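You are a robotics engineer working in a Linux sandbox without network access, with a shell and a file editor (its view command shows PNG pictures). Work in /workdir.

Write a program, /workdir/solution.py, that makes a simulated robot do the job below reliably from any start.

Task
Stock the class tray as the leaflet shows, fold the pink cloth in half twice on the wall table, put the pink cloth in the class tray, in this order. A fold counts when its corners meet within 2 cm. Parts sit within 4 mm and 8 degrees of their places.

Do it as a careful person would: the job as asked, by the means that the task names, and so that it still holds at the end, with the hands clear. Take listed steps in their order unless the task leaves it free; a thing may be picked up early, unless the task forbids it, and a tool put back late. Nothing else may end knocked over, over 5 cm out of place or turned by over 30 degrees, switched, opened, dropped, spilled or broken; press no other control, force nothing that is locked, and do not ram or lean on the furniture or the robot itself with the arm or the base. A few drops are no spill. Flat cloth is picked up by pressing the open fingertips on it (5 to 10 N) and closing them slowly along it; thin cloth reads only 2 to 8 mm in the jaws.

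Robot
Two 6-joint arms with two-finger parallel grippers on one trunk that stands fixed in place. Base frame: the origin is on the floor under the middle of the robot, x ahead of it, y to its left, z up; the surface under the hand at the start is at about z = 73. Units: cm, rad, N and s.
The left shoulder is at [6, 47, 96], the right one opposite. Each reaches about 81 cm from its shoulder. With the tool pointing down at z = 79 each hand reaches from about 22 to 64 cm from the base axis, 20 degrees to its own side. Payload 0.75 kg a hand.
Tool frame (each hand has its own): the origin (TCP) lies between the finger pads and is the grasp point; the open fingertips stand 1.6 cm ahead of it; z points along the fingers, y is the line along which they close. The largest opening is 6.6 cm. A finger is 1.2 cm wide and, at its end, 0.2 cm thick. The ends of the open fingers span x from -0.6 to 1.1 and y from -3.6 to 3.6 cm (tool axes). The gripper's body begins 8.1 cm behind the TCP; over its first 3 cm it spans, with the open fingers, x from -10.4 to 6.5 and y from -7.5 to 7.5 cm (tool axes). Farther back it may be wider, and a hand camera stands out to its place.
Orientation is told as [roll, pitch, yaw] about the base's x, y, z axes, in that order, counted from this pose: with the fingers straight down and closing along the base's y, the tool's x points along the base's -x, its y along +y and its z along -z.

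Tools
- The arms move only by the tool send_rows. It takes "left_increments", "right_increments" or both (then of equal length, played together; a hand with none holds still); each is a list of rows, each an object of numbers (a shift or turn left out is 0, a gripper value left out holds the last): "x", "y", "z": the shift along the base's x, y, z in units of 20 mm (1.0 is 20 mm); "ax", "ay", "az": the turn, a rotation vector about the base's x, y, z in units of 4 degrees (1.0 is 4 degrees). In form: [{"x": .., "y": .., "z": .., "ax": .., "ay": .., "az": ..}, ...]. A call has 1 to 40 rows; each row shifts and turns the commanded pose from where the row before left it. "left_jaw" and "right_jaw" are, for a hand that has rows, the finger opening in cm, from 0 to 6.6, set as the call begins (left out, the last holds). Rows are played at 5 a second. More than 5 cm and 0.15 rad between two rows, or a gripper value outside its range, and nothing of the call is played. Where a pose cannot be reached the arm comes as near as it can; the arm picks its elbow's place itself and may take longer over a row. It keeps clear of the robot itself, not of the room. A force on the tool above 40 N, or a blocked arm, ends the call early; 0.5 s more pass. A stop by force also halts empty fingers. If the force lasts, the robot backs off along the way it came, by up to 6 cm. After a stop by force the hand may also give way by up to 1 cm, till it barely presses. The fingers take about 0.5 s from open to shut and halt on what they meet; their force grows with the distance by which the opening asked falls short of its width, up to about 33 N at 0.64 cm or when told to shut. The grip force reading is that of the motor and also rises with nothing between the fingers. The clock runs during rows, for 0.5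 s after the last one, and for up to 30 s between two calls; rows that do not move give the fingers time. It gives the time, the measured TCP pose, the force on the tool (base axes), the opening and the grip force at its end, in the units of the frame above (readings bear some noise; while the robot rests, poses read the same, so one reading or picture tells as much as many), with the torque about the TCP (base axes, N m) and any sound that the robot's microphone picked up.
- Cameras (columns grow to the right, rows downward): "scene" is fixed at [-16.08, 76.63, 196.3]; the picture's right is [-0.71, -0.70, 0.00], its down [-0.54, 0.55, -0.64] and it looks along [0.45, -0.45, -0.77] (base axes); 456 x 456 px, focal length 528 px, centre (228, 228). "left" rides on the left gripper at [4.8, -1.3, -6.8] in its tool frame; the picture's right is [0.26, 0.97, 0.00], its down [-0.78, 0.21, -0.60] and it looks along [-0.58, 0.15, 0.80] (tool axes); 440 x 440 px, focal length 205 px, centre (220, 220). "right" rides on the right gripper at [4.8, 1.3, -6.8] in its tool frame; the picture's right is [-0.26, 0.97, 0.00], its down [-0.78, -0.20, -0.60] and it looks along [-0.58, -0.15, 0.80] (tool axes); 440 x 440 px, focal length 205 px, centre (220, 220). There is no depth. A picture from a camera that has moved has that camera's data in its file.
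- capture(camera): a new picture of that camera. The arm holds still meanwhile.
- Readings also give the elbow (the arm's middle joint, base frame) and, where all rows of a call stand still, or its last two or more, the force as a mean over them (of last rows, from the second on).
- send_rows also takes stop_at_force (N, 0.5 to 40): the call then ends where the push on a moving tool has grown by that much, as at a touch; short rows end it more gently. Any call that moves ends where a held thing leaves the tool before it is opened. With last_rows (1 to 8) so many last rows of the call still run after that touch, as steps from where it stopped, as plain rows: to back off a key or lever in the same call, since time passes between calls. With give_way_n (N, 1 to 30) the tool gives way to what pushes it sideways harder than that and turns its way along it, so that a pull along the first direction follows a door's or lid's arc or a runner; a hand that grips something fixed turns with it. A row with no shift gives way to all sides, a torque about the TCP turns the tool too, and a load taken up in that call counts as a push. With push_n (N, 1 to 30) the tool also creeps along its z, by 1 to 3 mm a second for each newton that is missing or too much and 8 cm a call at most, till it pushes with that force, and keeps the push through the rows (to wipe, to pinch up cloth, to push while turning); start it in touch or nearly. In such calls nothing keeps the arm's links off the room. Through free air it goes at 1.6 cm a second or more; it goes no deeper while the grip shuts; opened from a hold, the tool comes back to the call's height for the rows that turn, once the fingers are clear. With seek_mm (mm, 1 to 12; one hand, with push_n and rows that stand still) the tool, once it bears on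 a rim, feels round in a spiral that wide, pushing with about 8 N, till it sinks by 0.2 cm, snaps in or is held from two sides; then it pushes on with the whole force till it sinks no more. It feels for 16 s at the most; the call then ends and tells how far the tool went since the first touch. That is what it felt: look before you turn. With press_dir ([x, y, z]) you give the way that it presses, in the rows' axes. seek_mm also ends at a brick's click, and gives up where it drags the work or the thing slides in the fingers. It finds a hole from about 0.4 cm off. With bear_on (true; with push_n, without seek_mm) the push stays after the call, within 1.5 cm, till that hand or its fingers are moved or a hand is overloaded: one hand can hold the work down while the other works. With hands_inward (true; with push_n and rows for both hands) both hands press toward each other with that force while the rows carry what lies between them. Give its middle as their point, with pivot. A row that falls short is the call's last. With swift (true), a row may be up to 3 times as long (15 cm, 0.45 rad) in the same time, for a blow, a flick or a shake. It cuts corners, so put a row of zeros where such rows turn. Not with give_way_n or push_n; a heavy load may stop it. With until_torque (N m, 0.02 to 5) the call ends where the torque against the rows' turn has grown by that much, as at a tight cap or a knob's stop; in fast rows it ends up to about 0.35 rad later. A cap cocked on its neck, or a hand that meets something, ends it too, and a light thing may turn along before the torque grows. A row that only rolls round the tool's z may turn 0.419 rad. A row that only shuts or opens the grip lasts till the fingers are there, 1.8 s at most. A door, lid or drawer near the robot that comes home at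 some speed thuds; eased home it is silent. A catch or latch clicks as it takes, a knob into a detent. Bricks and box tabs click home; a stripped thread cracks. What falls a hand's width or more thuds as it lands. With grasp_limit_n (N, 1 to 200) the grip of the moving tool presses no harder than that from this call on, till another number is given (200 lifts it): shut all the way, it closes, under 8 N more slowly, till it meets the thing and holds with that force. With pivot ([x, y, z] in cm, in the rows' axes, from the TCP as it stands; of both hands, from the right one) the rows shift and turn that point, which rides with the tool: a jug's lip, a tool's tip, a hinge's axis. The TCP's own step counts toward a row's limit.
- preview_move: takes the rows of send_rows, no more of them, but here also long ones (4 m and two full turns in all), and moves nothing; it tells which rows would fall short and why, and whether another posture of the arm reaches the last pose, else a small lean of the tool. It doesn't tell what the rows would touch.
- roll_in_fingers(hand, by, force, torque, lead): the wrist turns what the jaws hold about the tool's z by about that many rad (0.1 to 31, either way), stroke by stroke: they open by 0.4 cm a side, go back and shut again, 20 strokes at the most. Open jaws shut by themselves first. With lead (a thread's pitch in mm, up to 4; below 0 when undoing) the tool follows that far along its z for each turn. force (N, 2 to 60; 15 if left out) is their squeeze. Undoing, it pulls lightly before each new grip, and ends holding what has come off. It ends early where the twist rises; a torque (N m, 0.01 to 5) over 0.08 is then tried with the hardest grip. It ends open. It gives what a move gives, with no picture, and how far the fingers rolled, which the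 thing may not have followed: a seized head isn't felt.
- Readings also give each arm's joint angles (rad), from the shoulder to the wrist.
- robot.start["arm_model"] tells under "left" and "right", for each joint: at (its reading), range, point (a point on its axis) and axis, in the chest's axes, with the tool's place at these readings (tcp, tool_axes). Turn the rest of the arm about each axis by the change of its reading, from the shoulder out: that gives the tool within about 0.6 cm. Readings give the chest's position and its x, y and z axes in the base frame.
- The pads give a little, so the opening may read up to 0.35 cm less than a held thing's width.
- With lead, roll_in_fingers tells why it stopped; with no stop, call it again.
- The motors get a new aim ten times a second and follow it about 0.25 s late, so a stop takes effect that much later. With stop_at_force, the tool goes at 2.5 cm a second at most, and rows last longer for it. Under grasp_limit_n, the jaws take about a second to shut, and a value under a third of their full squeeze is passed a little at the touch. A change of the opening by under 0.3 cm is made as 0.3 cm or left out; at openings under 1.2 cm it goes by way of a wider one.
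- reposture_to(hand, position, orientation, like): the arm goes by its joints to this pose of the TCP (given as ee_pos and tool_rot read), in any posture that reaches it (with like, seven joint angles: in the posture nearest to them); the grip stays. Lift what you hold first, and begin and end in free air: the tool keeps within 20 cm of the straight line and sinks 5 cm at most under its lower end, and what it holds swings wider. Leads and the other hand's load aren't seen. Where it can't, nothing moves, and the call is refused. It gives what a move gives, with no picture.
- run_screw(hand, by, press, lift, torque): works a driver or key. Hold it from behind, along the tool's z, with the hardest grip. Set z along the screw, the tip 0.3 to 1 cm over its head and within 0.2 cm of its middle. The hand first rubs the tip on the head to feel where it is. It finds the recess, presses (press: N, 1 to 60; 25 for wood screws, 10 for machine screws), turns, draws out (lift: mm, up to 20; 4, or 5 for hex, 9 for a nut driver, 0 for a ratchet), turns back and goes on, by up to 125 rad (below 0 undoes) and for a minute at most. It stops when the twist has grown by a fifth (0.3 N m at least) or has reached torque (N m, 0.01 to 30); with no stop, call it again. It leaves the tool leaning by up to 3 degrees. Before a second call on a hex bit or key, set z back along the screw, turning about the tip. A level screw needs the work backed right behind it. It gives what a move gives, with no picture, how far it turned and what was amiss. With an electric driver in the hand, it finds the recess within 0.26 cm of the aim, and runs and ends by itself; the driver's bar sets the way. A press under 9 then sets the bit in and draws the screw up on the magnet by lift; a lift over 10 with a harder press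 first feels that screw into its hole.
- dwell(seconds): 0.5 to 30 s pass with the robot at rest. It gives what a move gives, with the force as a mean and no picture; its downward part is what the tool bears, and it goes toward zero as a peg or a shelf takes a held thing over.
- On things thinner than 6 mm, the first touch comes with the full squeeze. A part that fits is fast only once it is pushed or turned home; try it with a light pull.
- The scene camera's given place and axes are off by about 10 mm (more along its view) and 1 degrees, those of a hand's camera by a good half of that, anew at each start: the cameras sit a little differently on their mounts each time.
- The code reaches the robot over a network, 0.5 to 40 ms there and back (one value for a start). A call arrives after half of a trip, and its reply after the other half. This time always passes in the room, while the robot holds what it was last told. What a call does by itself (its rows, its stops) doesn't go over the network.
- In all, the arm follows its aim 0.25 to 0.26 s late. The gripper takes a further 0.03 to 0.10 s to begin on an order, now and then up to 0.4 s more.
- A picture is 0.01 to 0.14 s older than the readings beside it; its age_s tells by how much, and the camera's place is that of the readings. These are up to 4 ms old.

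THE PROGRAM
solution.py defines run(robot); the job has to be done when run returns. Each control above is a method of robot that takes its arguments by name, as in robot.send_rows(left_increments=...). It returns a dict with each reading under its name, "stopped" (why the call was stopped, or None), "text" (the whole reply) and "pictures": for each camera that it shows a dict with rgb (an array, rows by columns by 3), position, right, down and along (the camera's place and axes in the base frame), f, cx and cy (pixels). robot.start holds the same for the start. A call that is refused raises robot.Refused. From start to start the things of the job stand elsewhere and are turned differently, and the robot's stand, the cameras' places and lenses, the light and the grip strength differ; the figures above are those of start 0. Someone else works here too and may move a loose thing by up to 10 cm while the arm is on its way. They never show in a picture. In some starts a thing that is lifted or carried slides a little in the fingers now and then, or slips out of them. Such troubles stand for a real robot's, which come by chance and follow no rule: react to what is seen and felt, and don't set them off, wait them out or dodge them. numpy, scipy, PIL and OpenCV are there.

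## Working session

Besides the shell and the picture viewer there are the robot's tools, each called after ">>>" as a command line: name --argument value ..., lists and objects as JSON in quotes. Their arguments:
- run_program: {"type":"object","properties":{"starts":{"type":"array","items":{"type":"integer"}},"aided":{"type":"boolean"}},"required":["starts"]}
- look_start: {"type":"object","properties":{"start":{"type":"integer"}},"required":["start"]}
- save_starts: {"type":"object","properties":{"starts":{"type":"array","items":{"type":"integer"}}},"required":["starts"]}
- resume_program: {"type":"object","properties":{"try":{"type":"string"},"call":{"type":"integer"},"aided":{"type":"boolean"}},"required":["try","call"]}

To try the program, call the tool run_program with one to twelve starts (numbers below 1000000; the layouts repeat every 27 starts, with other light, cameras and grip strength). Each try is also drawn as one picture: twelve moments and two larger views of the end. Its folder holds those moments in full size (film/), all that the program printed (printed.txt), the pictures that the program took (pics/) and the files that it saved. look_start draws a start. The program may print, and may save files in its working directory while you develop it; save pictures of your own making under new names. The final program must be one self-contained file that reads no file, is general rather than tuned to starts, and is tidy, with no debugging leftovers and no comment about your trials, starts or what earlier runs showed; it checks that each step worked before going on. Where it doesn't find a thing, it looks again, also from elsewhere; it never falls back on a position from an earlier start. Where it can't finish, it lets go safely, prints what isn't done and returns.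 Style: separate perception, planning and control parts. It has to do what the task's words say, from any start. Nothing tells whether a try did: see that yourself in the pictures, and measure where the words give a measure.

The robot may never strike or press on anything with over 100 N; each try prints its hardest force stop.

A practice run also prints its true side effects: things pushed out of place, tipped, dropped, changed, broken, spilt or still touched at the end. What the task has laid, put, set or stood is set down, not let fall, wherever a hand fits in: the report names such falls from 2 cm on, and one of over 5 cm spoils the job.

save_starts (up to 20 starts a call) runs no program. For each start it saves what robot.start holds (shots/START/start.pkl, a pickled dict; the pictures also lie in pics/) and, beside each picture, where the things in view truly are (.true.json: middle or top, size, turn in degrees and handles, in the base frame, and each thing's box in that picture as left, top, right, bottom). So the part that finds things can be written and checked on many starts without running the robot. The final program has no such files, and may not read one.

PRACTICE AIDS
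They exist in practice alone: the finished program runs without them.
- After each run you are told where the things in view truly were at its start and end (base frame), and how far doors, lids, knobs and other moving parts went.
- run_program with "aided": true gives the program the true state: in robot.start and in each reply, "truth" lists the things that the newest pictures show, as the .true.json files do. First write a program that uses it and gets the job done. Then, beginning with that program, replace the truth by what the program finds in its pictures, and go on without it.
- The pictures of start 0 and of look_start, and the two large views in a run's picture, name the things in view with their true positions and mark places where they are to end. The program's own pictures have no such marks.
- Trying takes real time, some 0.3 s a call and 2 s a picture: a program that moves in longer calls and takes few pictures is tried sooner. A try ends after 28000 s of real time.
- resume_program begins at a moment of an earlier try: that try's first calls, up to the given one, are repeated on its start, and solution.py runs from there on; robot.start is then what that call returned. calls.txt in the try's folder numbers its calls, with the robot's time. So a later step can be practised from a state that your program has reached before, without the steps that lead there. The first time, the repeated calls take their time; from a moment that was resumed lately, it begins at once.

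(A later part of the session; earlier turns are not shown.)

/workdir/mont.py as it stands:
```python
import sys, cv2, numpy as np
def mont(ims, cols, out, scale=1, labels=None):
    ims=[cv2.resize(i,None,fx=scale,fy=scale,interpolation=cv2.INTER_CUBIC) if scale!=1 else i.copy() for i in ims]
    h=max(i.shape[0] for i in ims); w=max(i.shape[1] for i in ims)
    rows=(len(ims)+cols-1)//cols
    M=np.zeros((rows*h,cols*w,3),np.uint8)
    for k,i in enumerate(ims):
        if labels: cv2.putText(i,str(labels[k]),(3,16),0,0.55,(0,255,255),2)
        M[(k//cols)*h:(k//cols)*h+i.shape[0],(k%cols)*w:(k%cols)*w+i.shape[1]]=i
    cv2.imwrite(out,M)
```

>>> run_program --starts '[489,494,497,498,499,504,505,506,507,492,511,510]' --aided true

```text
start 489: the program ran to its end; ended at 417 s after 300 calls; force stops 0; side effects: none; picture: runs/104_start489/film.png
truly, at the start (base frame, cm): class tray middle [51.9, -31.5, 76.4], turned -90.0 degrees; ribbon spool middle [51.1, 30.3, 74.5], turned -39.0 degrees; ribbon spool middle [44.3, 42.1, 74.5], turned 59.0 degrees; ribbon spool middle [42.8, 28.4, 74.3], turned -56.0 degrees; ribbon spool middle [66.1, 29.9, 73.9], turned 19.0 degrees; ribbon spool middle [69.2, 39.4, 73.9], turned 43.0 degrees; stamen tube middle [31.8, 31.0, 77.0], turned -46.0 degrees; stamen tube middle [36.4, 29.8, 77.0], turned 139.0 degrees; stamen tube middle [48.9, 51.8, 76.4], turned -14.0 degrees; stamen tube middle [69.7, 50.4, 76.4], turned -81.0 degrees; tint pot middle [33.9, 52.8, 75.1], turned 10.0 degrees; tint pot middle [42.3, 52.1, 75.1], turned -87.0 degrees; pink cloth middle [45.5, 3.9, 73.1], its own corners [[30.0, 19.0, 73.1], [33.2, -14.1, 73.1], [60.7, -10.8, 73.1], [57.8, 21.2, 73.1]], 99%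 lying open; wall table top [51.1, 5.0, 73.0], turned -90.0 degrees; class tray top [46.1, -31.5, 73.5], turned -90.0 degrees; leaflet middle [67.1, 4.0, 87.7], turned -91.0 degrees
truly, at the end (base frame, cm): class tray middle [51.9, -31.5, 76.4], turned -90.0 degrees; ribbon spool middle [51.1, 30.3, 74.5], turned -39.0 degrees; ribbon spool middle [44.3, 42.1, 74.5], turned 59.0 degrees; ribbon spool middle [42.8, 28.4, 74.3], turned -56.0 degrees; ribbon spool middle [66.1, 29.9, 73.9], turned 19.0 degrees; ribbon spool middle [69.2, 39.4, 73.9], turned 43.0 degrees; stamen tube middle [31.8, 31.0, 77.0], turned -46.0 degrees; stamen tube middle [36.4, 29.8, 77.0], turned 139.0 degrees; stamen tube middle [48.9, 51.8, 76.4], turned -14.0 degrees; stamen tube middle [69.7, 50.4, 76.4], turned -81.0 degrees; tint pot middle [33.9, 52.8, 75.1], turned 10.0 degrees; tint pot middle [42.3, 52.1, 75.1], turned -87.0 degrees; pink cloth middle [44.9, -32.4, 73.8], its own corners [[49.7, -22.9, 73.7], [50.8, -24.3, 73.8], [51.0, -24.6, 73.7], [50.0, -23.4, 73.7]], 26% lying open; wall table top [51.1, 5.0, 73.0], turned -90.0 degrees; class tray top [46.1, -31.5, 73.5], turned -90.0 degrees; parts board middle [46.7, 38.9, 74.1], turned -90.0 degrees
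The tray is stocked and the folded cloth lies in it.

start 494: the program ran to its end; ended at 308 s after 211 calls; force stops 0; side effects: none; picture: runs/104_start494/film.png
truly, at the start (base frame, cm): class tray middle [51.4, -34.0, 76.4], turned -88.0 degrees; ribbon spool middle [33.2, 46.8, 73.9], turned -4.0 degrees; ribbon spool middle [39.4, 37.7, 74.5], turned -78.0 degrees; ribbon spool middle [50.1, 23.2, 74.2], turned 14.0 degrees; ribbon spool middle [44.4, 49.2, 73.9], turned 100.0 degrees; ribbon spool middle [51.2, 31.5, 74.5], turned 122.0 degrees; stamen tube middle [28.8, 40.1, 76.4], turned 18.0 degrees; stamen tube middle [34.4, 28.7, 77.0], turned -81.0 degrees; stamen tube middle [68.0, 40.3, 76.4], turned -100.0 degrees; stamen tube middle [33.6, 38.5, 77.0], turned 139.0 degrees; tint pot middle [44.3, 30.5, 75.7], turned 82.0 degrees; tint pot middle [38.6, 27.1, 75.7], turned -45.0 degrees; pink cloth middle [44.7, -2.9, 73.1], its own corners [[29.9, 12.8, 73.1], [31.7, -20.3, 73.1], [59.3, -18.2, 73.1], [57.7, 13.8, 73.1]], 99% lying open; wall table top [51.0, 0.0, 73.0], turned -90.0 degrees; class tray top [45.6, -34.2, 73.5], turned -88.0 degrees; parts board middle [47.2, 34.5, 74.1], turned -90.0 degrees
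truly, at the end (base frame, cm): class tray middle [51.4, -34.0, 76.4], turned -88.0 degrees; ribbon spool middle [33.2, 46.8, 73.9], turned -4.0 degrees; ribbon spool middle [39.4, 37.7, 74.5], turned -78.0 degrees; ribbon spool middle [50.1, 23.3, 74.2], turned 14.0 degrees; ribbon spool middle [44.4, 49.2, 73.9], turned 100.0 degrees; ribbon spool middle [51.2, 31.5, 74.5], turned 122.0 degrees; stamen tube middle [28.8, 40.1, 76.4], turned 18.0 degrees; stamen tube middle [34.4, 28.7, 77.0], turned -81.0 degrees; stamen tube middle [68.0, 40.3, 76.4], turned -100.0 degrees; stamen tube middle [33.6, 38.5, 77.0], turned 139.0 degrees; tint pot middle [44.3, 30.5, 75.7], turned 82.0 degrees; tint pot middle [38.6, 27.1, 75.7], turned -45.0 degrees; pink cloth middle [44.8, -34.5, 73.8], its own corners [[50.7, -25.6, 73.8], [50.2, -25.9, 73.7], [50.2, -26.4, 73.6], [50.1, -25.7, 73.9]], 26% lying open; wall table top [51.0, 0.0, 73.0], turned -90.0 degrees; class tray top [45.6, -34.2, 73.5], turned -88.0 degrees; parts board middle [47.2, 34.5, 74.1], turned -90.0 degrees
The tray is stocked and the folded cloth lies in it.

start 497: the program ran to its end; ended at 305 s after 210 calls; force stops 0; side effects: none; picture: runs/104_start497/film.png
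truly, at the start (base frame, cm): class tray middle [49.5, -26.5, 76.4], turned -91.0 degrees; ribbon spool middle [32.8, 58.8, 73.9], turned -67.0 degrees; ribbon spool middle [41.3, 57.9, 73.9], turned 71.0 degrees; ribbon spool middle [29.8, 48.5, 74.2], turned 97.0 degrees; ribbon spool middle [67.4, 44.4, 73.9], turned 114.0 degrees; ribbon spool middle [36.9, 45.5, 74.5], turned -173.0 degrees; stamen tube middle [56.1, 43.2, 77.0], turned -44.0 degrees; stamen tube middle [46.2, 46.2, 77.0], turned 144.0 degrees; stamen tube middle [61.6, 50.9, 77.0], turned -179.0 degrees; stamen tube middle [47.2, 30.2, 76.4], turned 177.0 degrees; tint pot middle [32.6, 31.5, 74.3], turned -171.0 degrees; tint pot middle [56.9, 56.0, 75.1], turned -115.0 degrees; pink cloth middle [44.3, 8.7, 73.1], its own corners [[29.0, 24.0, 73.1], [31.8, -9.1, 73.1], [59.3, -6.2, 73.1], [56.8, 25.8, 73.1]], 99% lying open; wall table top [51.1, 10.0, 73.0], turned -90.0 degrees; class tray top [43.7, -26.5, 73.5], turned -91.0 degrees; parts board middle [47.2, 44.5, 74.1], turned -90.0 degrees
truly, at the end (base frame, cm): class tray middle [49.5, -26.5, 76.4], turned -91.0 degrees; ribbon spool middle [32.8, 58.8, 73.9], turned -67.0 degrees; ribbon spool middle [41.3, 57.9, 73.9], turned 71.0 degrees; ribbon spool middle [29.8, 48.5, 74.2], turned 97.0 degrees; ribbon spool middle [67.4, 44.4, 73.9], turned 114.0 degrees; ribbon spool middle [36.9, 45.5, 74.5], turned -173.0 degrees; stamen tube middle [56.1, 43.2, 77.0], turned -44.0 degrees; stamen tube middle [46.2, 46.2, 77.0], turned 144.0 degrees; stamen tube middle [61.6, 50.9, 77.0], turned -179.0 degrees; stamen tube middle [47.2, 30.2, 76.4], turned 177.0 degrees; tint pot middle [32.6, 31.5, 74.3], turned -171.0 degrees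; tint pot middle [56.9, 56.0, 75.1], turned -115.0 degrees; pink cloth middle [42.8, -26.5, 73.9], its own corners [[49.2, -18.2, 73.8], [48.7, -18.2, 73.7], [48.3, -18.4, 73.6], [47.9, -18.0, 73.9]], 26% lying open; wall table top [51.1, 10.0, 73.0], turned -90.0 degrees; class tray top [43.7, -26.5, 73.5], turned -91.0 degrees; parts board middle [47.2, 44.5, 74.1], turned -90.0 degrees
The tray is stocked and the folded cloth lies in it.

start 498: the program ran to its end; ended at 310 s after 214 calls; force stops 0; side effects: none; picture: runs/104_start498/film.png
truly, at the start (base frame, cm): class tray middle [48.2, -35.5, 76.4], turned -86.0 degrees; ribbon spool middle [29.8, 34.9, 74.2], turned -11.0 degrees; ribbon spool middle [48.6, 43.4, 74.5], turned -15.0 degrees; ribbon spool middle [38.6, 43.8, 74.5], turned 76.0 degrees; ribbon spool middle [47.7, 31.3, 74.5], turned 166.0 degrees; ribbon spool middle [31.6, 21.9, 73.9], turned 3.0 degrees; stamen tube middle [41.2, 49.6, 76.4], turned -75.0 degrees; stamen tube middle [55.3, 27.0, 77.0], turned -83.0 degrees; stamen tube middle [59.6, 34.5, 77.0], turned -83.0 degrees; stamen tube middle [62.9, 47.8, 76.4], turned 81.0 degrees; tint pot middle [66.5, 26.0, 75.1], turned 36.0 degrees; tint pot middle [37.4, 34.1, 75.7], turned 118.0 degrees; pink cloth middle [43.4, -0.2, 73.1], its own corners [[29.8, 16.6, 73.1], [29.2, -16.6, 73.1], [56.8, -16.5, 73.1], [57.6, 15.6, 73.1]], 99% lying open; wall table top [51.0, 0.0, 73.0], turned -90.0 degrees; class tray top [42.4, -36.0, 73.5], turned -86.0 degrees; leaflet middle [67.9, 0.0, 87.7], turned -88.0 degrees
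truly, at the end (base frame, cm): class tray middle [48.2, -35.5, 76.4], turned -86.0 degrees; ribbon spool middle [29.8, 34.9, 74.2], turned -11.0 degrees; ribbon spool middle [48.6, 43.4, 74.5], turned -15.0 degrees; ribbon spool middle [38.6, 43.8, 74.5], turned 76.0 degrees; ribbon spool middle [47.7, 31.3, 74.5], turned 166.0 degrees; stamen tube middle [41.2, 49.6, 76.4], turned -75.0 degrees; stamen tube middle [59.6, 34.5, 77.0], turned -83.0 degrees; stamen tube middle [62.9, 47.8, 76.4], turned 81.0 degrees; tint pot middle [37.4, 34.1, 75.7], turned 118.0 degrees; pink cloth middle [41.7, -36.6, 74.0], its own corners [[47.6, -27.7, 73.8], [46.8, -27.8, 73.7], [46.3, -28.2, 73.6], [47.6, -28.2, 73.9]], 25% lying open; wall table top [51.0, 0.0, 73.0], turned -90.0 degrees; class tray top [42.4, -36.0, 73.5], turned -86.0 degrees; parts board middle [47.2, 34.5, 74.1], turned -90.0 degrees
The tray is stocked and the folded cloth lies in it.

start 499: the program ran to its end; ended at 319 s after 222 calls; force stops 0; side effects: none; picture: runs/104_start499/film.png
truly, at the start (base frame, cm): class tray middle [49.9, -35.0, 76.4], turned -93.0 degrees; ribbon spool middle [53.2, 26.9, 74.5], turned -4.0 degrees; ribbon spool middle [38.9, 22.3, 73.9], turned 3.0 degrees; ribbon spool middle [31.1, 46.6, 73.9], turned 155.0 degrees; ribbon spool middle [31.3, 27.0, 74.4], turned 111.0 degrees; ribbon spool middle [33.9, 35.4, 74.5], turned -179.0 degrees; stamen tube middle [39.1, 35.0, 77.0], turned 158.0 degrees; stamen tube middle [41.8, 42.7, 77.0], turned -175.0 degrees; stamen tube middle [48.2, 41.3, 77.0], turned -66.0 degrees; stamen tube middle [67.5, 32.2, 76.4], turned -86.0 degrees; tint pot middle [69.3, 43.6, 75.1], turned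 -131.0 degrees; tint pot middle [65.2, 29.0, 74.3], turned 94.0 degrees; pink cloth middle [42.9, -2.8, 73.1], its own corners [[29.1, 13.9, 73.1], [28.8, -19.3, 73.1], [56.5, -19.0, 73.1], [56.9, 13.1, 73.1]], 100% lying open; wall table top [51.0, 0.0, 73.0], turned -90.0 degrees; class tray top [44.1, -34.6, 73.5], turned -93.0 degrees; parts board middle [47.2, 34.5, 74.1], turned -90.0 degrees
truly, at the end (base frame, cm): class tray middle [49.9, -35.0, 76.4], turned -93.0 degrees; ribbon spool middle [38.9, 22.3, 73.9], turned 3.0 degrees; ribbon spool middle [31.1, 46.6, 73.9], turned 155.0 degrees; ribbon spool middle [31.3, 27.0, 74.4], turned 111.0 degrees; ribbon spool middle [33.9, 35.4, 74.5], turned -179.0 degrees; stamen tube middle [39.1, 35.0, 77.0], turned 158.0 degrees; stamen tube middle [41.8, 42.7, 77.0], turned -175.0 degrees; stamen tube middle [48.2, 41.3, 77.0], turned -66.0 degrees; tint pot middle [65.2, 29.0, 74.3], turned 94.0 degrees; pink cloth middle [43.1, -34.8, 73.7], its own corners [[50.0, -26.8, 73.7], [49.6, -27.0, 73.6], [49.8, -27.7, 73.6], [50.0, -27.0, 73.8]], 26% lying open; wall table top [51.0, 0.0, 73.0], turned -90.0 degrees; class tray top [44.1, -34.6, 73.5], turned -93.0 degrees; parts board middle [47.2, 34.5, 74.1], turned -90.0 degrees; leaflet middle [68.0, 2.1, 87.7], turned -91.0 degrees
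The tray is stocked and the folded cloth lies in it.

start 504: the program ran to its end; ended at 310 s after 214 calls; force stops 0; side effects: none; picture: runs/104_start504/film.png
truly, at the start (base frame, cm): class tray middle [52.3, -29.8, 76.4], turned -91.0 degrees; ribbon spool middle [38.0, 36.5, 74.5], turned 149.0 degrees; ribbon spool middle [74.6, 44.7, 73.9], turned -104.0 degrees; ribbon spool middle [49.1, 38.6, 74.5], turned 146.0 degrees; ribbon spool middle [59.4, 51.8, 73.9], turned 61.0 degrees; ribbon spool middle [51.6, 50.2, 74.3], turned 81.0 degrees; stamen tube middle [43.4, 47.1, 77.0], turned -29.0 degrees; stamen tube middle [39.9, 48.8, 77.0], turned -74.0 degrees; stamen tube middle [62.0, 25.5, 76.4], turned -161.0 degrees; stamen tube middle [58.9, 45.7, 77.0], turned -159.0 degrees; tint pot middle [54.3, 26.8, 75.1], turned 7.0 degrees; tint pot middle [45.7, 31.2, 75.7], turned 83.0 degrees; pink cloth middle [48.2, 2.9, 73.1], its own corners [[35.2, 20.2, 73.1], [33.4, -13.0, 73.1], [61.0, -13.9, 73.1], [62.9, 18.2, 73.1]], 99% lying open; wall table top [56.0, 5.0, 73.0], turned -90.0 degrees; class tray top [46.6, -29.8, 73.5], turned -91.0 degrees; parts board middle [52.2, 39.5, 74.1], turned -90.0 degrees
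truly, at the end (base frame, cm): class tray middle [52.3, -29.8, 76.4], turned -91.0 degrees; ribbon spool middle [38.0, 36.5, 74.5], turned 149.0 degrees; ribbon spool middle [74.6, 44.7, 73.9], turned -104.0 degrees; ribbon spool middle [49.1, 38.6, 74.5], turned 146.0 degrees; ribbon spool middle [59.4, 51.8, 73.9], turned 61.0 degrees; ribbon spool middle [51.6, 50.2, 74.3], turned 81.0 degrees; stamen tube middle [43.4, 47.1, 77.0], turned -29.0 degrees; stamen tube middle [39.9, 48.8, 77.0], turned -74.0 degrees; stamen tube middle [62.0, 25.5, 76.4], turned -161.0 degrees; stamen tube middle [58.9, 45.7, 77.0], turned -159.0 degrees; tint pot middle [54.3, 26.8, 75.1], turned 7.0 degrees; pink cloth middle [45.5, -30.2, 73.9], its own corners [[51.4, -21.3, 73.8], [50.8, -21.8, 73.7], [50.9, -22.2, 73.6], [51.4, -21.8, 73.9]], 26% lying open; wall table top [56.0, 5.0, 73.0], turned -90.0 degrees; class tray top [46.6, -29.8, 73.5], turned -91.0 degrees; parts board middle [52.2, 39.5, 74.1], turned -90.0 degrees
The tray is stocked and the folded cloth lies in it.

start 505: the program ran to its end; ended at 309 s after 215 calls; force stops 0; side effects: none; picture: runs/104_start505/film.png
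truly, at the start (base frame, cm): class tray middle [53.5, -26.7, 76.4], turned -89.0 degrees; ribbon spool middle [43.3, 56.9, 73.9], turned -143.0 degrees; ribbon spool middle [39.1, 48.6, 74.5], turned 5.0 degrees; ribbon spool middle [36.9, 35.7, 74.5], turned -62.0 degrees; ribbon spool middle [62.5, 54.7, 74.4], turned -120.0 degrees; ribbon spool middle [54.5, 44.5, 74.5], turned 94.0 degrees; stamen tube middle [71.1, 38.6, 76.4], turned -110.0 degrees; stamen tube middle [71.6, 34.7, 76.4], turned -82.0 degrees; stamen tube middle [30.2, 48.2, 76.4], turned -140.0 degrees; stamen tube middle [47.4, 29.4, 76.4], turned 180.0 degrees; tint pot middle [54.3, 38.4, 75.7], turned 18.0 degrees; tint pot middle [71.4, 45.0, 75.1], turned 107.0 degrees; pink cloth middle [42.0, 11.3, 73.1], its own corners [[28.6, 28.3, 73.1], [27.5, -4.9, 73.1], [55.2, -5.3, 73.1], [56.4, 26.8, 73.1]], 99% lying open; wall table top [51.1, 10.0, 73.0], turned -90.0 degrees; class tray top [47.8, -26.8, 73.5], turned -89.0 degrees; leaflet middle [68.7, 7.7, 87.7], turned -91.0 degrees
truly, at the end (base frame, cm): class tray middle [53.5, -26.7, 76.4], turned -89.0 degrees; ribbon spool middle [43.3, 56.9, 73.9], turned -143.0 degrees; ribbon spool middle [39.1, 48.6, 74.5], turned 5.0 degrees; ribbon spool middle [36.9, 35.7, 74.5], turned -62.0 degrees; ribbon spool middle [62.5, 54.7, 74.4], turned -120.0 degrees; ribbon spool middle [54.5, 44.5, 74.5], turned 94.0 degrees; stamen tube middle [71.1, 38.6, 76.4], turned -110.0 degrees; stamen tube middle [71.6, 34.7, 76.4], turned -82.0 degrees; stamen tube middle [30.2, 48.2, 76.4], turned -140.0 degrees; tint pot middle [54.3, 38.4, 75.7], turned 18.0 degrees; tint pot middle [71.4, 45.0, 75.1], turned 107.0 degrees; pink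 cloth middle [46.4, -27.3, 73.8], its own corners [[53.0, -19.1, 73.8], [52.6, -19.3, 73.7], [52.2, -19.6, 73.6], [53.0, -19.3, 73.9]], 26% lying open; wall table top [51.1, 10.0, 73.0], turned -90.0 degrees; class tray top [47.8, -26.8, 73.5], turned -89.0 degrees; parts board middle [47.2, 44.5, 74.1], turned -90.0 degrees; leaflet middle [68.7, 7.7, 87.7], turned -91.0 degrees
The tray is stocked and the folded cloth lies in it.

start 506: the program ran to its end; ended at 317 s after 216 calls; force stops 0; side effects: none; picture: runs/104_start506/film.png
truly, at the start (base frame, cm): class tray middle [53.3, -34.8, 76.4], turned -93.0 degrees; ribbon spool middle [34.8, 26.1, 74.2], turned 153.0 degrees; ribbon spool middle [48.9, 35.2, 74.5], turned 79.0 degrees; ribbon spool middle [39.2, 42.6, 74.5], turned 102.0 degrees; ribbon spool middle [73.5, 44.1, 73.9], turned 168.0 degrees; ribbon spool middle [47.8, 23.9, 74.3], turned -23.0 degrees; stamen tube middle [72.7, 36.9, 76.4], turned -61.0 degrees; stamen tube middle [71.1, 33.3, 73.8], turned -91.0 degrees; stamen tube middle [73.7, 26.7, 76.4], turned -142.0 degrees; stamen tube middle [55.3, 46.7, 76.4], turned 119.0 degrees; tint pot middle [47.0, 47.8, 75.1], turned -88.0 degrees; tint pot middle [62.0, 46.8, 74.3], turned -178.0 degrees; pink cloth middle [48.7, -1.6, 73.1], its own corners [[37.5, 16.9, 73.1], [32.3, -15.9, 73.1], [59.8, -19.6, 73.1], [64.9, 12.1, 73.1]], 99% lying open; wall table top [56.0, 0.0, 73.0], turned -90.0 degrees; leaflet middle [72.3, 1.7, 87.7], turned -89.0 degrees
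truly, at the end (base frame, cm): class tray middle [53.3, -34.8, 76.4], turned -93.0 degrees; ribbon spool middle [34.8, 26.1, 74.2], turned 153.0 degrees; ribbon spool middle [39.2, 42.6, 74.5], turned 102.0 degrees; ribbon spool middle [73.5, 44.1, 73.9], turned 168.0 degrees; stamen tube middle [72.7, 36.9, 76.4], turned -61.0 degrees; stamen tube middle [71.1, 33.3, 73.8], turned -91.0 degrees; stamen tube middle [73.7, 26.7, 76.4], turned -142.0 degrees; stamen tube middle [55.3, 46.7, 76.4], turned 119.0 degrees; tint pot middle [47.0, 47.8, 75.1], turned -88.0 degrees; tint pot middle [62.0, 46.8, 74.3], turned -178.0 degrees; pink cloth middle [46.8, -34.4, 73.8], its own corners [[53.2, -26.0, 73.7], [53.3, -26.6, 73.6], [53.4, -27.0, 73.6], [53.0, -26.1, 73.8]], 26% lying open; wall table top [56.0, 0.0, 73.0], turned -90.0 degrees; class tray top [47.5, -34.5, 73.5], turned -93.0 degrees; parts board middle [52.2, 34.5, 74.1], turned -90.0 degrees; leaflet middle [72.3, 1.7, 87.7], turned -89.0 degrees
The tray is stocked and the folded cloth lies in it.

start 507: the program ran to its end; ended at 312 s after 212 calls; force stops 0; side effects: none; picture: runs/104_start507/film.png
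truly, at the start (base frame, cm): class tray middle [46.9, -35.1, 76.4], turned -93.0 degrees; ribbon spool middle [43.5, 44.2, 74.5], turned -116.0 degrees; ribbon spool middle [33.1, 39.2, 74.5], turned -145.0 degrees; ribbon spool middle [42.4, 27.8, 74.5], turned 129.0 degrees; ribbon spool middle [30.4, 47.1, 73.9], turned 1.0 degrees; ribbon spool middle [52.9, 35.0, 74.5], turned 77.0 degrees; stamen tube middle [32.2, 28.6, 77.0], turned 81.0 degrees; stamen tube middle [70.7, 38.6, 76.4], turned -105.0 degrees; stamen tube middle [67.0, 29.3, 76.4], turned 47.0 degrees; stamen tube middle [53.0, 40.2, 77.0], turned 66.0 degrees; tint pot middle [68.0, 34.2, 75.1], turned 178.0 degrees; tint pot middle [53.1, 46.5, 75.1], turned 90.0 degrees; pink cloth middle [44.2, 4.1, 73.1], its own corners [[28.7, 19.2, 73.1], [32.0, -13.9, 73.1], [59.5, -10.6, 73.1], [56.4, 21.4, 73.1]], 99% lying open; class tray top [41.1, -34.8, 73.5], turned -93.0 degrees; parts board middle [47.2, 34.5, 74.1], turned -90.0 degrees; leaflet middle [68.6, 0.8, 87.7], turned -91.0 degrees
truly, at the end (base frame, cm): class tray middle [46.9, -35.1, 76.4], turned -93.0 degrees; ribbon spool middle [43.5, 44.2, 74.5], turned -116.0 degrees; ribbon spool middle [33.1, 39.2, 74.5], turned -145.0 degrees; ribbon spool middle [42.4, 27.8, 74.5], turned 129.0 degrees; ribbon spool middle [30.4, 47.1, 73.9], turned 1.0 degrees; ribbon spool middle [52.9, 35.0, 74.5], turned 77.0 degrees; stamen tube middle [32.2, 28.6, 77.0], turned 80.0 degrees; stamen tube middle [70.7, 38.6, 76.4], turned -105.0 degrees; stamen tube middle [67.0, 29.3, 76.4], turned 47.0 degrees; stamen tube middle [53.0, 40.2, 77.0], turned 66.0 degrees; tint pot middle [68.0, 34.2, 75.1], turned 178.0 degrees; tint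 pot middle [53.1, 46.5, 75.1], turned 90.0 degrees; pink cloth middle [39.8, -34.6, 74.0], its own corners [[45.3, -25.8, 73.8], [45.9, -26.5, 73.7], [45.2, -26.6, 73.6], [45.6, -26.2, 73.8]], 26% lying open; wall table top [51.0, 0.0, 73.0], turned -90.0 degrees; class tray top [41.1, -34.8, 73.5], turned -93.0 degrees; parts board middle [47.2, 34.5, 74.1], turned -90.0 degrees
The tray is stocked and the folded cloth lies in it.

start 492: the program ran to its end; ended at 316 s after 220 calls; force stops 0; side effects: none; picture: runs/104_start492/film.png
truly, at the start (base frame, cm): class tray middle [54.1, -35.1, 76.4], turned 96.0 degrees; ribbon spool middle [31.1, 22.8, 74.2], turned 25.0 degrees; ribbon spool middle [40.9, 46.0, 74.2], turned -35.0 degrees; ribbon spool middle [30.4, 37.5, 74.3], turned -5.0 degrees; ribbon spool middle [69.5, 35.1, 73.9], turned -56.0 degrees; ribbon spool middle [54.4, 47.5, 73.9], turned -151.0 degrees; stamen tube middle [44.8, 29.5, 77.0], turned 24.0 degrees; stamen tube middle [66.1, 31.8, 73.8], turned 87.0 degrees; stamen tube middle [53.5, 26.3, 77.0], turned -6.0 degrees; stamen tube middle [44.4, 35.8, 77.0], turned -97.0 degrees; tint pot middle [32.3, 30.1, 75.7], turned -103.0 degrees; tint pot middle [68.1, 42.4, 75.1], turned -100.0 degrees; pink cloth middle [45.7, 1.5, 73.1], its own corners [[31.8, 18.0, 73.1], [31.7, -15.2, 73.1], [59.4, -14.6, 73.1], [59.6, 17.5, 73.1]], 98% lying open; wall table top [51.0, 0.0, 73.0], turned -90.0 degrees; class tray top [59.8, -34.5, 73.5], turned 96.0 degrees
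truly, at the end (base frame, cm): class tray middle [54.1, -35.1, 76.4], turned 96.0 degrees; ribbon spool middle [31.1, 22.8, 74.2], turned 25.0 degrees; ribbon spool middle [40.9, 46.0, 74.2], turned -35.0 degrees; ribbon spool middle [30.4, 37.5, 74.3], turned -5.0 degrees; ribbon spool middle [69.5, 35.1, 73.9], turned -56.0 degrees; ribbon spool middle [54.4, 47.5, 73.9], turned -151.0 degrees; stamen tube middle [44.8, 29.5, 77.0], turned 24.0 degrees; stamen tube middle [66.1, 31.8, 73.8], turned 87.0 degrees; stamen tube middle [53.5, 26.3, 77.0], turned -6.0 degrees; stamen tube middle [44.4, 35.8, 77.0], turned -97.0 degrees; tint pot middle [32.3, 30.1, 75.7], turned -103.0 degrees; tint pot middle [68.1, 42.4, 75.1], turned -100.0 degrees; pink cloth middle [58.8, -34.5, 73.8], its own corners [[63.9, -25.5, 74.3], [63.8, -26.0, 73.6], [63.5, -25.9, 73.6], [64.0, -25.6, 74.4]], 26% lying open; wall table top [51.0, 0.0, 73.0], turned -90.0 degrees; class tray top [59.8, -34.5, 73.5], turned 96.0 degrees; parts board middle [47.2, 34.5, 74.1], turned -90.0 degrees
The tray is stocked and the folded cloth lies in it.

start 511: the program ran to its end; ended at 316 s after 213 calls; force stops 0; side effects: none; picture: runs/104_start511/film.png
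truly, at the start (base frame, cm): class tray middle [55.2, -39.7, 76.4], turned 82.0 degrees; ribbon spool middle [52.3, 19.5, 74.4], turned 72.0 degrees; ribbon spool middle [69.3, 24.7, 73.9], turned -137.0 degrees; ribbon spool middle [54.1, 29.6, 74.5], turned -49.0 degrees; ribbon spool middle [36.1, 37.9, 74.5], turned 73.0 degrees; stamen tube middle [43.1, 31.1, 77.0], turned 44.0 degrees; stamen tube middle [64.6, 42.3, 76.4], turned 96.0 degrees; stamen tube middle [71.5, 30.6, 76.4], turned -115.0 degrees; stamen tube middle [52.7, 38.8, 77.0], turned 120.0 degrees; tint pot middle [69.6, 37.6, 75.1], turned 103.0 degrees; pink cloth middle [45.7, -3.5, 73.1], its own corners [[31.8, 13.1, 73.1], [31.7, -20.2, 73.1], [59.4, -19.6, 73.1], [59.6, 12.5, 73.1]], 98% lying open; wall table top [51.0, -5.0, 73.0], turned -90.0 degrees; class tray top [60.9, -40.5, 73.5], turned 82.0 degrees
truly, at the end (base frame, cm): class tray middle [55.2, -39.7, 76.4], turned 82.0 degrees; ribbon spool middle [52.3, 19.5, 74.4], turned 72.0 degrees; ribbon spool middle [34.2, 30.0, 74.5], turned -138.0 degrees; ribbon spool middle [69.3, 24.7, 73.9], turned -137.0 degrees; ribbon spool middle [54.1, 29.6, 74.5], turned -49.0 degrees; ribbon spool middle [36.1, 37.9, 74.5], turned 73.0 degrees; stamen tube middle [43.1, 31.1, 77.0], turned 44.0 degrees; stamen tube middle [64.6, 42.3, 76.4], turned 96.0 degrees; stamen tube middle [71.5, 30.6, 76.4], turned -115.0 degrees; stamen tube middle [52.7, 38.8, 77.0], turned 120.0 degrees; tint pot middle [69.6, 37.6, 75.1], turned 103.0 degrees; tint pot middle [46.1, 36.6, 75.7], turned -96.0 degrees; pink cloth middle [59.8, -40.5, 73.8], its own corners [[66.2, -32.5, 73.7], [66.4, -32.6, 73.7], [66.8, -33.4, 73.6], [66.6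, -32.8, 73.8]], 25% lying open; wall table top [51.0, -5.0, 73.0], turned -90.0 degrees; class tray top [60.9, -40.5, 73.5], turned 82.0 degrees; parts board middle [47.2, 29.5, 74.1], turned -90.0 degrees
The tray is stocked and the folded cloth lies in it.

start 510: the program ran to its end; ended at 320 s after 226 calls; force stops 0; side effects: none; picture: runs/104_start510/film.png
truly, at the start (base frame, cm): class tray middle [59.7, -28.8, 76.4], turned -95.0 degrees; ribbon spool middle [47.3, 52.9, 73.9], turned -26.0 degrees; ribbon spool middle [39.4, 45.4, 74.5], turned 57.0 degrees; ribbon spool middle [69.4, 40.0, 74.2], turned 102.0 degrees; ribbon spool middle [55.0, 37.4, 74.5], turned 150.0 degrees; ribbon spool middle [40.5, 32.7, 74.5], turned -29.0 degrees; stamen tube middle [62.1, 44.9, 77.0], turned -171.0 degrees; stamen tube middle [67.3, 51.2, 76.4], turned 8.0 degrees; stamen tube middle [38.8, 38.6, 77.0], turned 28.0 degrees; stamen tube middle [63.2, 25.6, 76.4], turned -12.0 degrees; tint pot middle [49.4, 26.6, 74.3], turned 2.0 degrees; tint pot middle [73.3, 50.7, 75.1], turned -178.0 degrees; pink cloth middle [50.7, 6.5, 73.1], its own corners [[36.8, 23.0, 73.1], [36.7, -10.2, 73.1], [64.4, -9.6, 73.1], [64.6, 22.5, 73.1]], 98% lying open; wall table top [56.1, 5.0, 73.0], turned -90.0 degrees; class tray top [54.0, -28.3, 73.5], turned -95.0 degrees; parts board middle [52.2, 39.5, 74.1], turned -90.0 degrees
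truly, at the end (base frame, cm): class tray middle [59.7, -28.8, 76.4], turned -95.0 degrees; ribbon spool middle [47.3, 52.9, 73.9], turned -26.0 degrees; ribbon spool middle [39.4, 45.4, 74.5], turned 57.0 degrees; ribbon spool middle [69.4, 40.0, 74.2], turned 102.0 degrees; ribbon spool middle [55.0, 37.4, 74.5], turned 150.0 degrees; ribbon spool middle [40.5, 32.7, 74.5], turned -29.0 degrees; stamen tube middle [62.1, 44.9, 77.0], turned -171.0 degrees; stamen tube middle [67.3, 51.2, 76.4], turned 8.0 degrees; stamen tube middle [38.8, 38.6, 77.0], turned 28.0 degrees; stamen tube middle [63.2, 25.6, 76.4], turned -12.0 degrees; tint pot middle [49.5, 27.7, 74.3], turned 5.0 degrees; tint pot middle [73.3, 50.7, 75.1], turned -178.0 degrees; pink cloth middle [54.5, -29.2, 73.9], its own corners [[62.8, -23.0, 73.6], [60.7, -22.3, 73.6], [58.2, -22.4, 73.6], [62.9, -23.4, 73.6]], 25% lying open; wall table top [56.1, 5.0, 73.0], turned -90.0 degrees; class tray top [54.0, -28.3, 73.5], turned -95.0 degrees; parts board middle [52.2, 39.5, 74.1], turned -90.0 degrees
The tray is stocked and the folded cloth lies in it.
```

```bash
cd /workdir && python t47.py 104; grep -h TROUBLE runs/104_*/out.txt | sort | uniq -c; tail -30 runs/104_start510/out.txt
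```

```text
104_489  1 hang [ 12.6  12.5  12.2  12.3] strip [-0.5  0.1] x [ 0.6 -0.7 -0.1] y [-0.4  0.0 -0.7] 1.4 tray [ 0.5 -0.9 -1.2] [-0.3  0.8  1.0] 2.1 0.24
104_492  1 hang [ 12.1  12.3  12.3  12.2] strip [-0.4  0.4] x [ 0.4 -0.4 -0.1] y [-0.4  0.1 -0.6] 0.9 tray [ 0.1 -0.4 -0.3] [-0.1 -0.2 -0.5] 0.6 0.43
104_494  1 hang [ 12.3  12.9  12.7  12.4] strip [ 0.1  0.4] x [ 0.2  0.0 -0.1] y [ 0.1 -0.6 -0.9] 1.0 tray [ 0.1 -0.2 -0.7] [ 0.6  0.1  0.1] 0.9 0.26
104_497  1 hang [ 12.8  12.7  12.5  10.9] strip [ 0.2  1.4] x [ 1.2  0.7  1.5] y [ 0.2 -0.3 -2.0] 2.5 tray [-0.2 -0.2 -0.4] [ 1.3  0.8  0.4] 1.3 0.25
104_498  1 hang [ 12.5  12.5  12.5  12.3] strip [-0.1  0.4] x [ 0.8  0.5  0.6] y [-0.1  0.0 -0.5] 0.8 tray [ 0.5  0.4  0.0] [ 0.0 -0.8 -1.3] 1.4 0.24
104_499  1 hang [ 12.0  12.3  12.6  12.3] strip [-0.2  0.2] x [ 0.2 -0.5 -0.3] y [-0.2 -0.4 -0.9] 0.9 tray [ 0.2  0.0 -0.7] [ 0.0 -0.4 -0.2] 0.9 0.26
104_504  1 hang [ 12.6  12.7  12.6  11.9] strip [-0.2 -0.1] x [ 0.9  0.1  0.3] y [-0.3 -0.1 -0.4] 0.9 tray [ 0.5  0.0 -0.4] [ 0.0 -0.6 -0.5] 1.0 0.25
104_505  1 hang [ 12.7  12.7  12.9  12.8] strip [-0.2  0.3] x [ 0.7  0.1  0.3] y [-0.1  0.1 -0.5] 0.7 tray [ 0.2  0.0 -0.3] [ 0.0 -0.4 -0.8] 0.9 0.24
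104_506  1 hang [ 12.6  12.6  12.7  12.5] strip [-0.2  0.5] x [ 0.5 -0.3 -0.2] y [-0.2  0.0 -0.5] 0.8 tray [ 0.1 -0.5 -0.9] [ 0.2  0.3  0.4] 1.0 0.38
104_507  1 hang [ 12.2  12.3  12.4  10.6] strip [-0.5  0.2] x [ 0.4 -0.1  0.2] y [-0.5 -0.3 -1.3] 1.3 tray [ 0.4 -0.3 -0.4] [-0.3  0.3 -0.4] 0.9 0.36
104_510  1 hang [ 12.5  12.6  12.9  12.8] strip [-0.7  0.3] x [ 1.0  0.2  0.4] y [-0.5  0.1 -0.5] 1.1 tray [ 0.4  1.1  1.0] [-0.1 -2.2 -4.7] 4.8 0.26
104_511  1 hang [ 12.6  12.8  12.5  12.4] strip [-0.4  0.2] x [ 0.4  0.1  0.1] y [-0.4 -0.5 -0.7] 0.7 tray [ 0.3  0.2 -0.6] [-0.4 -0.2  0.2] 1.1 0.26
      3 TROUBLE scoop
  missing 0.03
  scoop 0
P 164 under 31.7 0.2 0.1 | -1.5 0.3 2.8 | -1.4 0.0 2.1 | 30.9 0.9 0.1 spread 33.3 5.97 tip [ 0.06 -4.43  2.61] miss [-0.1   0.18 -0.08]
P 169 shut 31.6 0.2 0.1 | -1.4 0.2 3.3 | -1.5 -0.1 2.6 | 30.8 0.9 0.1 spread 33.2 0.20 tip [-0.17 -2.66  0.88]
  led [(array([-0.05, -0.16,  0.02]), 0.19), (array([0.01, 0.23, 0.45]), 0.2)]
  led [(array([-0.2 , -0.25,  0.  ]), 0.19), (array([-0.22,  0.23,  0.07]), 0.2)]
  173 free end [53.5  15.78] T 53.4 16.2 73.1 | 44.6 13.5 84.3 | 44.7 12.5 84.6 | 52.5 16.9 73.1 spread 14.9
  led [(array([-0.2 , -0.24,  0.03]), 0.2), (array([-0.03,  0.13, -0.03]), 0.22)]
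  176 corner [53.5  16.44  0.71  0.9  53.48  3.02  0.51  0.9 ] T 53.5 16.3 73.1 | 50.0 15.2 77.4 | 50.9 14.7 77.5 | 52.5 17.0 73.1 spread 5.7
  179 corner [53.21 17.15 -0.26  0.84 54.11  3.82  0.52  0.84] T 53.3 17.1 73.1 | 50.7 16.0 77.5 | 51.6 15.5 77.5 | 52.4 17.7 73.1 spread 5.2
  182 corner [52.85 17.93 -0.31  0.85 54.61  4.74  0.5   0.85] T 52.9 17.9 73.1 | 50.4 16.8 77.6 | 51.3 16.3 77.7 | 51.9 18.5 73.1 spread 5.3
P 184 closed -0.5 0.8 -0.0 | -2.8 -0.4 4.6 | -1.9 -0.9 4.7 | -1.5 1.3 -0.0 spread 5.3 0.20 tip [-3.07 -3.86  2.51]
P 194 done -0.5 0.8 -0.0 | -1.3 1.4 0.1 | -1.1 0.8 0.2 | -1.5 1.3 -0.0 spread 1.1 1.50 tip [-2.54  0.58 12.  ]
  197 packet [40.2   1.32 55.89  5.93 52.05 18.76 35.31 15.61] T 52.4 18.7 73.1 | 51.6 19.3 73.2 | 51.8 18.7 73.3 | 51.4 19.2 73.1 spread 1.1
  199 packet [40.44  1.34 56.11  5.95 51.78 19.44 35.68 15.04] T 52.4 18.7 73.1 | 51.6 19.3 73.2 | 51.8 18.7 73.3 | 51.4 19.2 73.1 spread 1.1
packet size [-0.01  0.4 ]
DONE fold 199
KEPT 199
  clear 12.00 2.00 [ 1.27  1.07  1.07 -1.15  0.86  0.23]
  low [-0.04  0.11  0.42] [ -5.8 -16.8   9.3]
  under [-0.94  0.73  0.42] [-11.  -16.   11.5]
P 204 under 14.3 10.5 -0.0 | 13.6 11.1 -0.0 | 13.8 10.5 0.2 | 13.3 11.0 -0.0 spread 1.1 6.56 tip [3.2  1.63 3.02]
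P 211 spine 14.4 10.7 -0.0 | 13.9 11.2 -0.0 | 14.1 10.6 0.2 | 13.4 11.1 -0.0 spread 1.1 0.26 tip [3.05 0.5  1.37]
P 214 stow 12.1 18.3 3.0 | 11.0 16.7 2.7 | 8.8 15.7 2.9 | 12.2 17.9 3.5 spread 4.2 0.26 tip [ 4.69 18.34 16.8 ]
P 216 stow 9.6 5.9 0.3 | 7.5 6.6 0.3 | 5.0 6.5 0.3 | 9.7 5.5 0.3 spread 4.8 0.26 tip [-0.43 -6.18  1.58]
  222 packet [ 45.03 -36.3   58.27 -39.26    nan    nan    nan    nan] T 62.8 -23.0 73.6 | 60.7 -22.3 73.6 | 58.2 -22.4 73.6 | 62.9 -23.4 73.6 spread 4.8
  224 packet [ 45.2  -36.2   57.81 -40.15  63.15 -23.48  49.27 -19.68] T 62.8 -23.0 73.6 | 60.7 -22.3 73.6 | 58.2 -22.4 73.6 | 62.9 -23.4 73.6 spread 4.8
stowed [-13.11  -7.98  -0.2  -10.78   3.63   6.3  -10.54   8.84] 62.8 -23.0 73.6 | 60.7 -22.3 73.6 | 58.2 -22.4 73.6 | 62.9 -23.4 73.6 spread 4.8
DONE stow 224
end 226 320.20 565.67 6.61
```

```bash
cd /workdir && for d in runs/104_* runs/103_*; do echo $d $(grep -a " stow " $d/out.txt | grep -a "^P" | sed 's/tip.*//' | cut -d' ' -f4- | tr '\n' '#'); done; grep -a " corner \[" runs/104_*/out.txt | cut -c1-110
```

```text
runs/104_start489 7.9 21.5 2.8 | 9.2 21.6 4.1 | 9.1 21.0 4.0 | 8.9 21.7 3.5 spread 1.8 0.24 #4.1 8.5 0.2 | 5.3 7.1 0.3 | 5.5 6.8 0.3 | 4.4 8.1 0.3 spread 2.2 0.24 #
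runs/104_start492 2.0 21.0 2.4 | 1.8 20.5 2.5 | 1.7 20.5 2.9 | 2.6 20.7 2.6 spread 1.0 0.41 #4.4 8.8 1.0 | 4.3 8.3 0.4 | 4.0 8.3 0.4 | 4.5 8.7 1.2 spread 1.0 0.41 #
runs/104_start494 8.0 20.5 2.2 | 7.2 20.0 2.3 | 7.2 19.8 2.9 | 8.0 20.6 2.6 spread 1.3 0.23 #5.4 8.6 0.5 | 4.9 8.3 0.4 | 4.9 7.8 0.3 | 4.8 8.5 0.6 spread 1.0 0.23 #
runs/104_start497 9.1 20.2 2.0 | 8.7 19.9 2.2 | 8.3 19.4 2.4 | 8.6 20.4 2.6 spread 1.2 0.25 #5.6 8.2 0.4 | 5.0 8.1 0.3 | 4.7 7.9 0.2 | 4.3 8.3 0.5 spread 1.3 0.25 #
runs/104_start498 6.8 20.0 2.4 | 6.1 20.1 2.5 | 6.1 19.4 3.1 | 6.8 20.2 3.1 spread 1.2 0.24 #5.8 8.5 0.5 | 4.9 8.4 0.4 | 4.5 7.9 0.3 | 5.8 7.9 0.6 spread 1.4 0.24 #
runs/104_start499 9.7 20.1 2.3 | 9.1 19.9 2.4 | 9.4 19.6 3.2 | 9.9 20.1 2.7 spread 1.1 0.26 #5.9 7.9 0.4 | 5.5 7.6 0.3 | 5.7 6.9 0.3 | 5.8 7.7 0.5 spread 1.0 0.26 #
runs/104_start504 7.6 20.8 1.9 | 7.4 20.7 2.5 | 7.6 19.9 2.7 | 7.8 20.8 2.6 spread 1.2 0.24 #5.6 8.8 0.4 | 5.0 8.2 0.3 | 5.1 7.9 0.2 | 5.6 8.3 0.5 spread 1.0 0.24 #
runs/104_start505 6.7 19.7 2.4 | 6.3 19.5 2.7 | 6.1 18.9 3.2 | 7.1 19.9 3.0 spread 1.4 0.24 #4.9 7.5 0.4 | 4.5 7.3 0.3 | 4.1 7.0 0.2 | 4.9 7.2 0.5 spread 1.0 0.25 #
runs/104_start506 9.8 18.7 1.4 | 9.2 18.3 1.8 | 9.5 18.3 2.2 | 10.1 18.9 2.0 spread 1.1 0.35 #5.4 8.0 0.2 | 5.5 7.4 0.1 | 5.6 6.9 0.1 | 5.2 7.8 0.3 spread 1.1 0.38 #
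runs/104_start507 8.0 20.9 1.8 | 8.5 20.5 2.2 | 8.1 20.5 2.4 | 8.4 20.7 2.2 spread 0.8 0.35 #4.3 9.4 0.4 | 4.9 8.7 0.3 | 4.2 8.6 0.2 | 4.6 9.1 0.4 spread 0.9 0.36 #
runs/104_start510 12.1 18.3 3.0 | 11.0 16.7 2.7 | 8.8 15.7 2.9 | 12.2 17.9 3.5 spread 4.2 0.26 #9.6 5.9 0.3 | 7.5 6.6 0.3 | 5.0 6.5 0.3 | 9.7 5.5 0.3 spread 4.8 0.26 #
runs/104_start511 1.0 24.8 3.4 | 1.1 24.2 3.4 | 1.4 24.7 4.4 | 1.2 25.6 4.3 spread 1.7 0.26 #5.4 8.0 0.4 | 5.6 7.8 0.3 | 6.0 7.0 0.3 | 5.8 7.6 0.5 spread 1.2 0.26 #
runs/103_start2039 3.3 19.3 0.7 | 3.3 18.9 0.8 | 3.7 18.8 1.5 | 3.9 19.8 1.5 spread 1.3 0.36 #6.1 10.3 0.1 | 6.1 10.2 0.0 | 5.9 9.2 0.0 | 6.6 9.7 0.2 spread 1.1 0.36 #
runs/103_start2041 2.3 21.9 2.6 | 2.2 21.7 3.1 | 2.2 21.5 3.2 | 2.5 22.0 3.1 spread 0.7 0.33 #4.8 9.2 0.1 | 4.6 8.7 0.0 | 4.8 8.4 0.0 | 5.0 8.8 0.2 spread 0.8 0.33 #
runs/103_start3002 -1.0 20.0 1.2 | -0.8 19.9 1.6 | -0.6 19.8 2.2 | -0.5 20.3 1.7 spread 1.1 0.33 #2.1 9.7 0.1 | 2.5 9.2 0.1 | 2.9 8.3 0.0 | 2.6 9.3 0.2 spread 1.6 0.33 #
runs/103_start3003 0.6 20.7 2.3 | 0.8 20.7 2.0 | 0.6 20.1 2.4 | 1.2 20.9 2.9 spread 1.1 0.24 #4.2 8.5 0.8 | 4.6 8.5 0.7 | 4.3 8.3 0.6 | 4.6 8.1 0.8 spread 0.6 0.24 #
runs/103_start3007 2.9 19.6 2.4 | 2.8 19.4 2.4 | 3.2 18.7 3.0 | 3.2 19.8 2.7 spread 1.1 0.25 #4.8 7.8 0.4 | 4.9 7.6 0.3 | 4.9 7.2 0.2 | 5.0 7.7 0.4 spread 0.6 0.25 #
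runs/103_start3010 4.6 19.1 2.7 | 4.6 18.6 2.5 | 3.6 17.9 3.1 | 5.0 18.9 3.2 spread 1.7 0.24 #7.0 6.8 0.3 | 6.9 6.8 0.3 | 1.7 6.8 0.3 | 7.3 6.4 0.4 spread 5.6 0.24 #
runs/103_start3011 4.0 20.9 2.5 | 4.6 20.8 2.9 | 4.9 20.3 3.3 | 4.4 20.9 3.4 spread 1.3 0.26 #5.8 8.6 0.2 | 6.3 8.2 0.0 | 6.6 7.8 0.0 | 5.8 8.0 0.3 spread 1.1 0.26 #
runs/103_start3013 1.8 19.8 2.1 | 0.5 20.3 1.7 | 0.3 18.8 2.8 | 2.2 20.5 2.8 spread 2.5 0.25 #5.4 10.0 0.7 | 4.0 10.4 0.7 | 4.2 9.2 0.6 | 5.6 9.5 0.7 spread 1.8 0.27 #
runs/103_start3017 3.6 17.4 2.4 | 3.1 16.7 2.6 | 3.2 15.9 3.0 | 3.9 18.1 2.9 spread 2.3 0.24 #5.3 7.0 -0.1 | 5.4 6.7 -0.1 | 3.2 6.6 -0.1 | 5.4 6.6 0.0 spread 2.2 0.24 #
runs/103_start3019 5.9 19.6 2.7 | 5.9 19.5 2.8 | 6.0 18.6 3.4 | 5.9 19.8 3.2 spread 1.2 0.24 #6.0 7.2 0.2 | 6.2 6.9 0.2 | 6.1 6.3 0.1 | 5.9 6.9 0.4 spread 0.9 0.24 #
runs/103_start3021
runs/103_start460
runs/104_start489/out.txt:  177 corner [52.47 15.12  0.44 -0.08 52.59  1.18  0.35 -0.08] T 52.9 14.5 73.1 | 49
runs/104_start489/out.txt:  180 corner [52.48 15.15  0.11  0.08 52.59  1.19  0.07  0.08] T 52.9 14.5 73.1 | 49
runs/104_start492/out.txt:  170 corner [52.99 14.78  0.65  1.5  52.87  1.12  0.34  1.5 ] T 53.1 14.4 73.1 | 50
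runs/104_start492/out.txt:  173 corner [53.07 15.32  0.31  0.95 53.06  1.59  0.34  0.95] T 53.1 14.9 73.1 | 50
runs/104_start492/out.txt:  176 corner [52.82 15.41 -0.24  0.11 53.03  1.64 -0.08  0.11] T 53.2 15.0 73.1 | 51
runs/104_start494/out.txt:  165 corner [53.23 14.89  0.47 -0.02 53.04  3.93  0.21 -0.02] T 53.1 15.0 73.2 | 50
runs/104_start494/out.txt:  168 corner [53.29 14.9   0.22  0.12 53.08  3.94  0.01  0.12] T 53.1 15.0 73.2 | 51
runs/104_start497/out.txt:  164 corner [52.02 14.63  0.41 -0.12 52.    2.59  0.3  -0.12] T 52.6 14.5 73.1 | 49
runs/104_start497/out.txt:  167 corner [52.01 14.65  0.02  0.07 51.96  2.55 -0.05  0.07] T 52.6 14.5 73.1 | 50
runs/104_start498/out.txt:  168 corner [52.76 14.91  0.56 -0.1  52.31  1.67 -0.05 -0.1 ] T 53.2 15.3 73.1 | 50
runs/104_start498/out.txt:  171 corner [52.77 14.9   0.13  0.12 52.3   1.61 -0.02  0.12] T 53.2 15.3 73.1 | 51
runs/104_start499/out.txt:  176 corner [52.72 15.49  0.74  0.32 53.12  2.3   0.89  0.32] T 52.7 15.5 73.1 | 49
runs/104_start499/out.txt:  179 corner [52.69 15.51  0.09  0.1  53.14  2.08  0.06  0.1 ] T 52.7 15.5 73.1 | 49
runs/104_start504/out.txt:  168 corner [53.75 16.24  0.66 -0.   52.71  3.12 -0.37 -0.  ] T 54.2 16.9 73.1 | 50
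runs/104_start504/out.txt:  171 corner [53.79 16.25  0.17  0.04 52.74  3.17 -0.18  0.04] T 54.3 16.9 73.1 | 51
runs/104_start505/out.txt:  169 corner [53.41 15.13  0.45 -0.03 52.87  2.1  -0.37 -0.03] T 53.2 14.9 73.1 | 51
runs/104_start505/out.txt:  172 corner [53.41 15.11  0.14  0.09 52.83  1.99  0.1   0.09] T 53.2 14.9 73.1 | 51
runs/104_start506/out.txt:  170 corner [53.52 15.61  0.64  0.3  53.58  2.11  0.56  0.3 ] T 53.4 15.0 73.1 | 50
runs/104_start506/out.txt:  173 corner [53.67 15.56  0.25 -0.01 53.64  2.11  0.05 -0.01] T 53.5 15.0 73.1 | 51
runs/104_start507/out.txt:  166 corner [53.96 15.5   0.54  0.23 52.91  1.62 -0.51  0.23] T 53.5 15.5 73.1 | 50
runs/104_start507/out.txt:  169 corner [54.04 15.54  0.09 -0.07 52.95  1.6   0.19 -0.07] T 53.5 15.5 73.1 | 51
runs/104_start510/out.txt:  176 corner [53.5  16.44  0.71  0.9  53.48  3.02  0.51  0.9 ] T 53.5 16.3 73.1 | 50
runs/104_start510/out.txt:  179 corner [53.21 17.15 -0.26  0.84 54.11  3.82  0.52  0.84] T 53.3 17.1 73.1 | 50
runs/104_start510/out.txt:  182 corner [52.85 17.93 -0.31  0.85 54.61  4.74  0.5   0.85] T 52.9 17.9 73.1 | 50
runs/104_start511/out.txt:  167 corner [52.78 15.08  0.5   0.11 53.02  1.35  0.84  0.11] T 53.2 14.7 73.1 | 51
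runs/104_start511/out.txt:  170 corner [52.8  15.1   0.19 -0.01 53.01  1.38 -0.02 -0.01] T 53.2 14.7 73.1 | 51
```

```bash
cd /workdir && cat md.py; ls runs/104_start510/*.jpg | tail -12; ls runs/104_start510/film
```

```text
import sys,glob,cv2,numpy as np
from mont import mont
# md.py run cols size n1 n2 ...  (crop: c0 c1 c2 c3 through env)
import os
run,cols,size=sys.argv[1],int(sys.argv[2]),int(sys.argv[3]);ims=[];L=[]
crop=list(map(int,os.environ.get('CROP','0 880 0 880').split()))
for n in sys.argv[4:]:
    r=run
    if ':' in n: r,n=n.split(':')
    im=cv2.imread(f'runs/{r}/d{int(n):04d}.jpg')[crop[0]:crop[1],crop[2]:crop[3]];ims.append(cv2.resize(im,None,fx=size/im.shape[1],fy=size/im.shape[1],interpolation=cv2.INTER_AREA));L.append(n)
mont(ims,cols,'v/m.png',1,L)
runs/104_start510/d0182.jpg
runs/104_start510/d0184.jpg
runs/104_start510/d0185.jpg
runs/104_start510/d0194.jpg
runs/104_start510/d0197.jpg
runs/104_start510/d0199.jpg
runs/104_start510/d0204.jpg
runs/104_start510/d0211.jpg
runs/104_start510/d0214.jpg
runs/104_start510/d0216.jpg
runs/104_start510/d0222.jpg
runs/104_start510/d0224.jpg
00_0s.png
01_16s.png
02_39s.png
03_57s.png
04_82s.png
05_99s.png
06_125s.png
07_150s.png
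08_189s.png
09_228s.png
10_286s.png
11_320s.png
```

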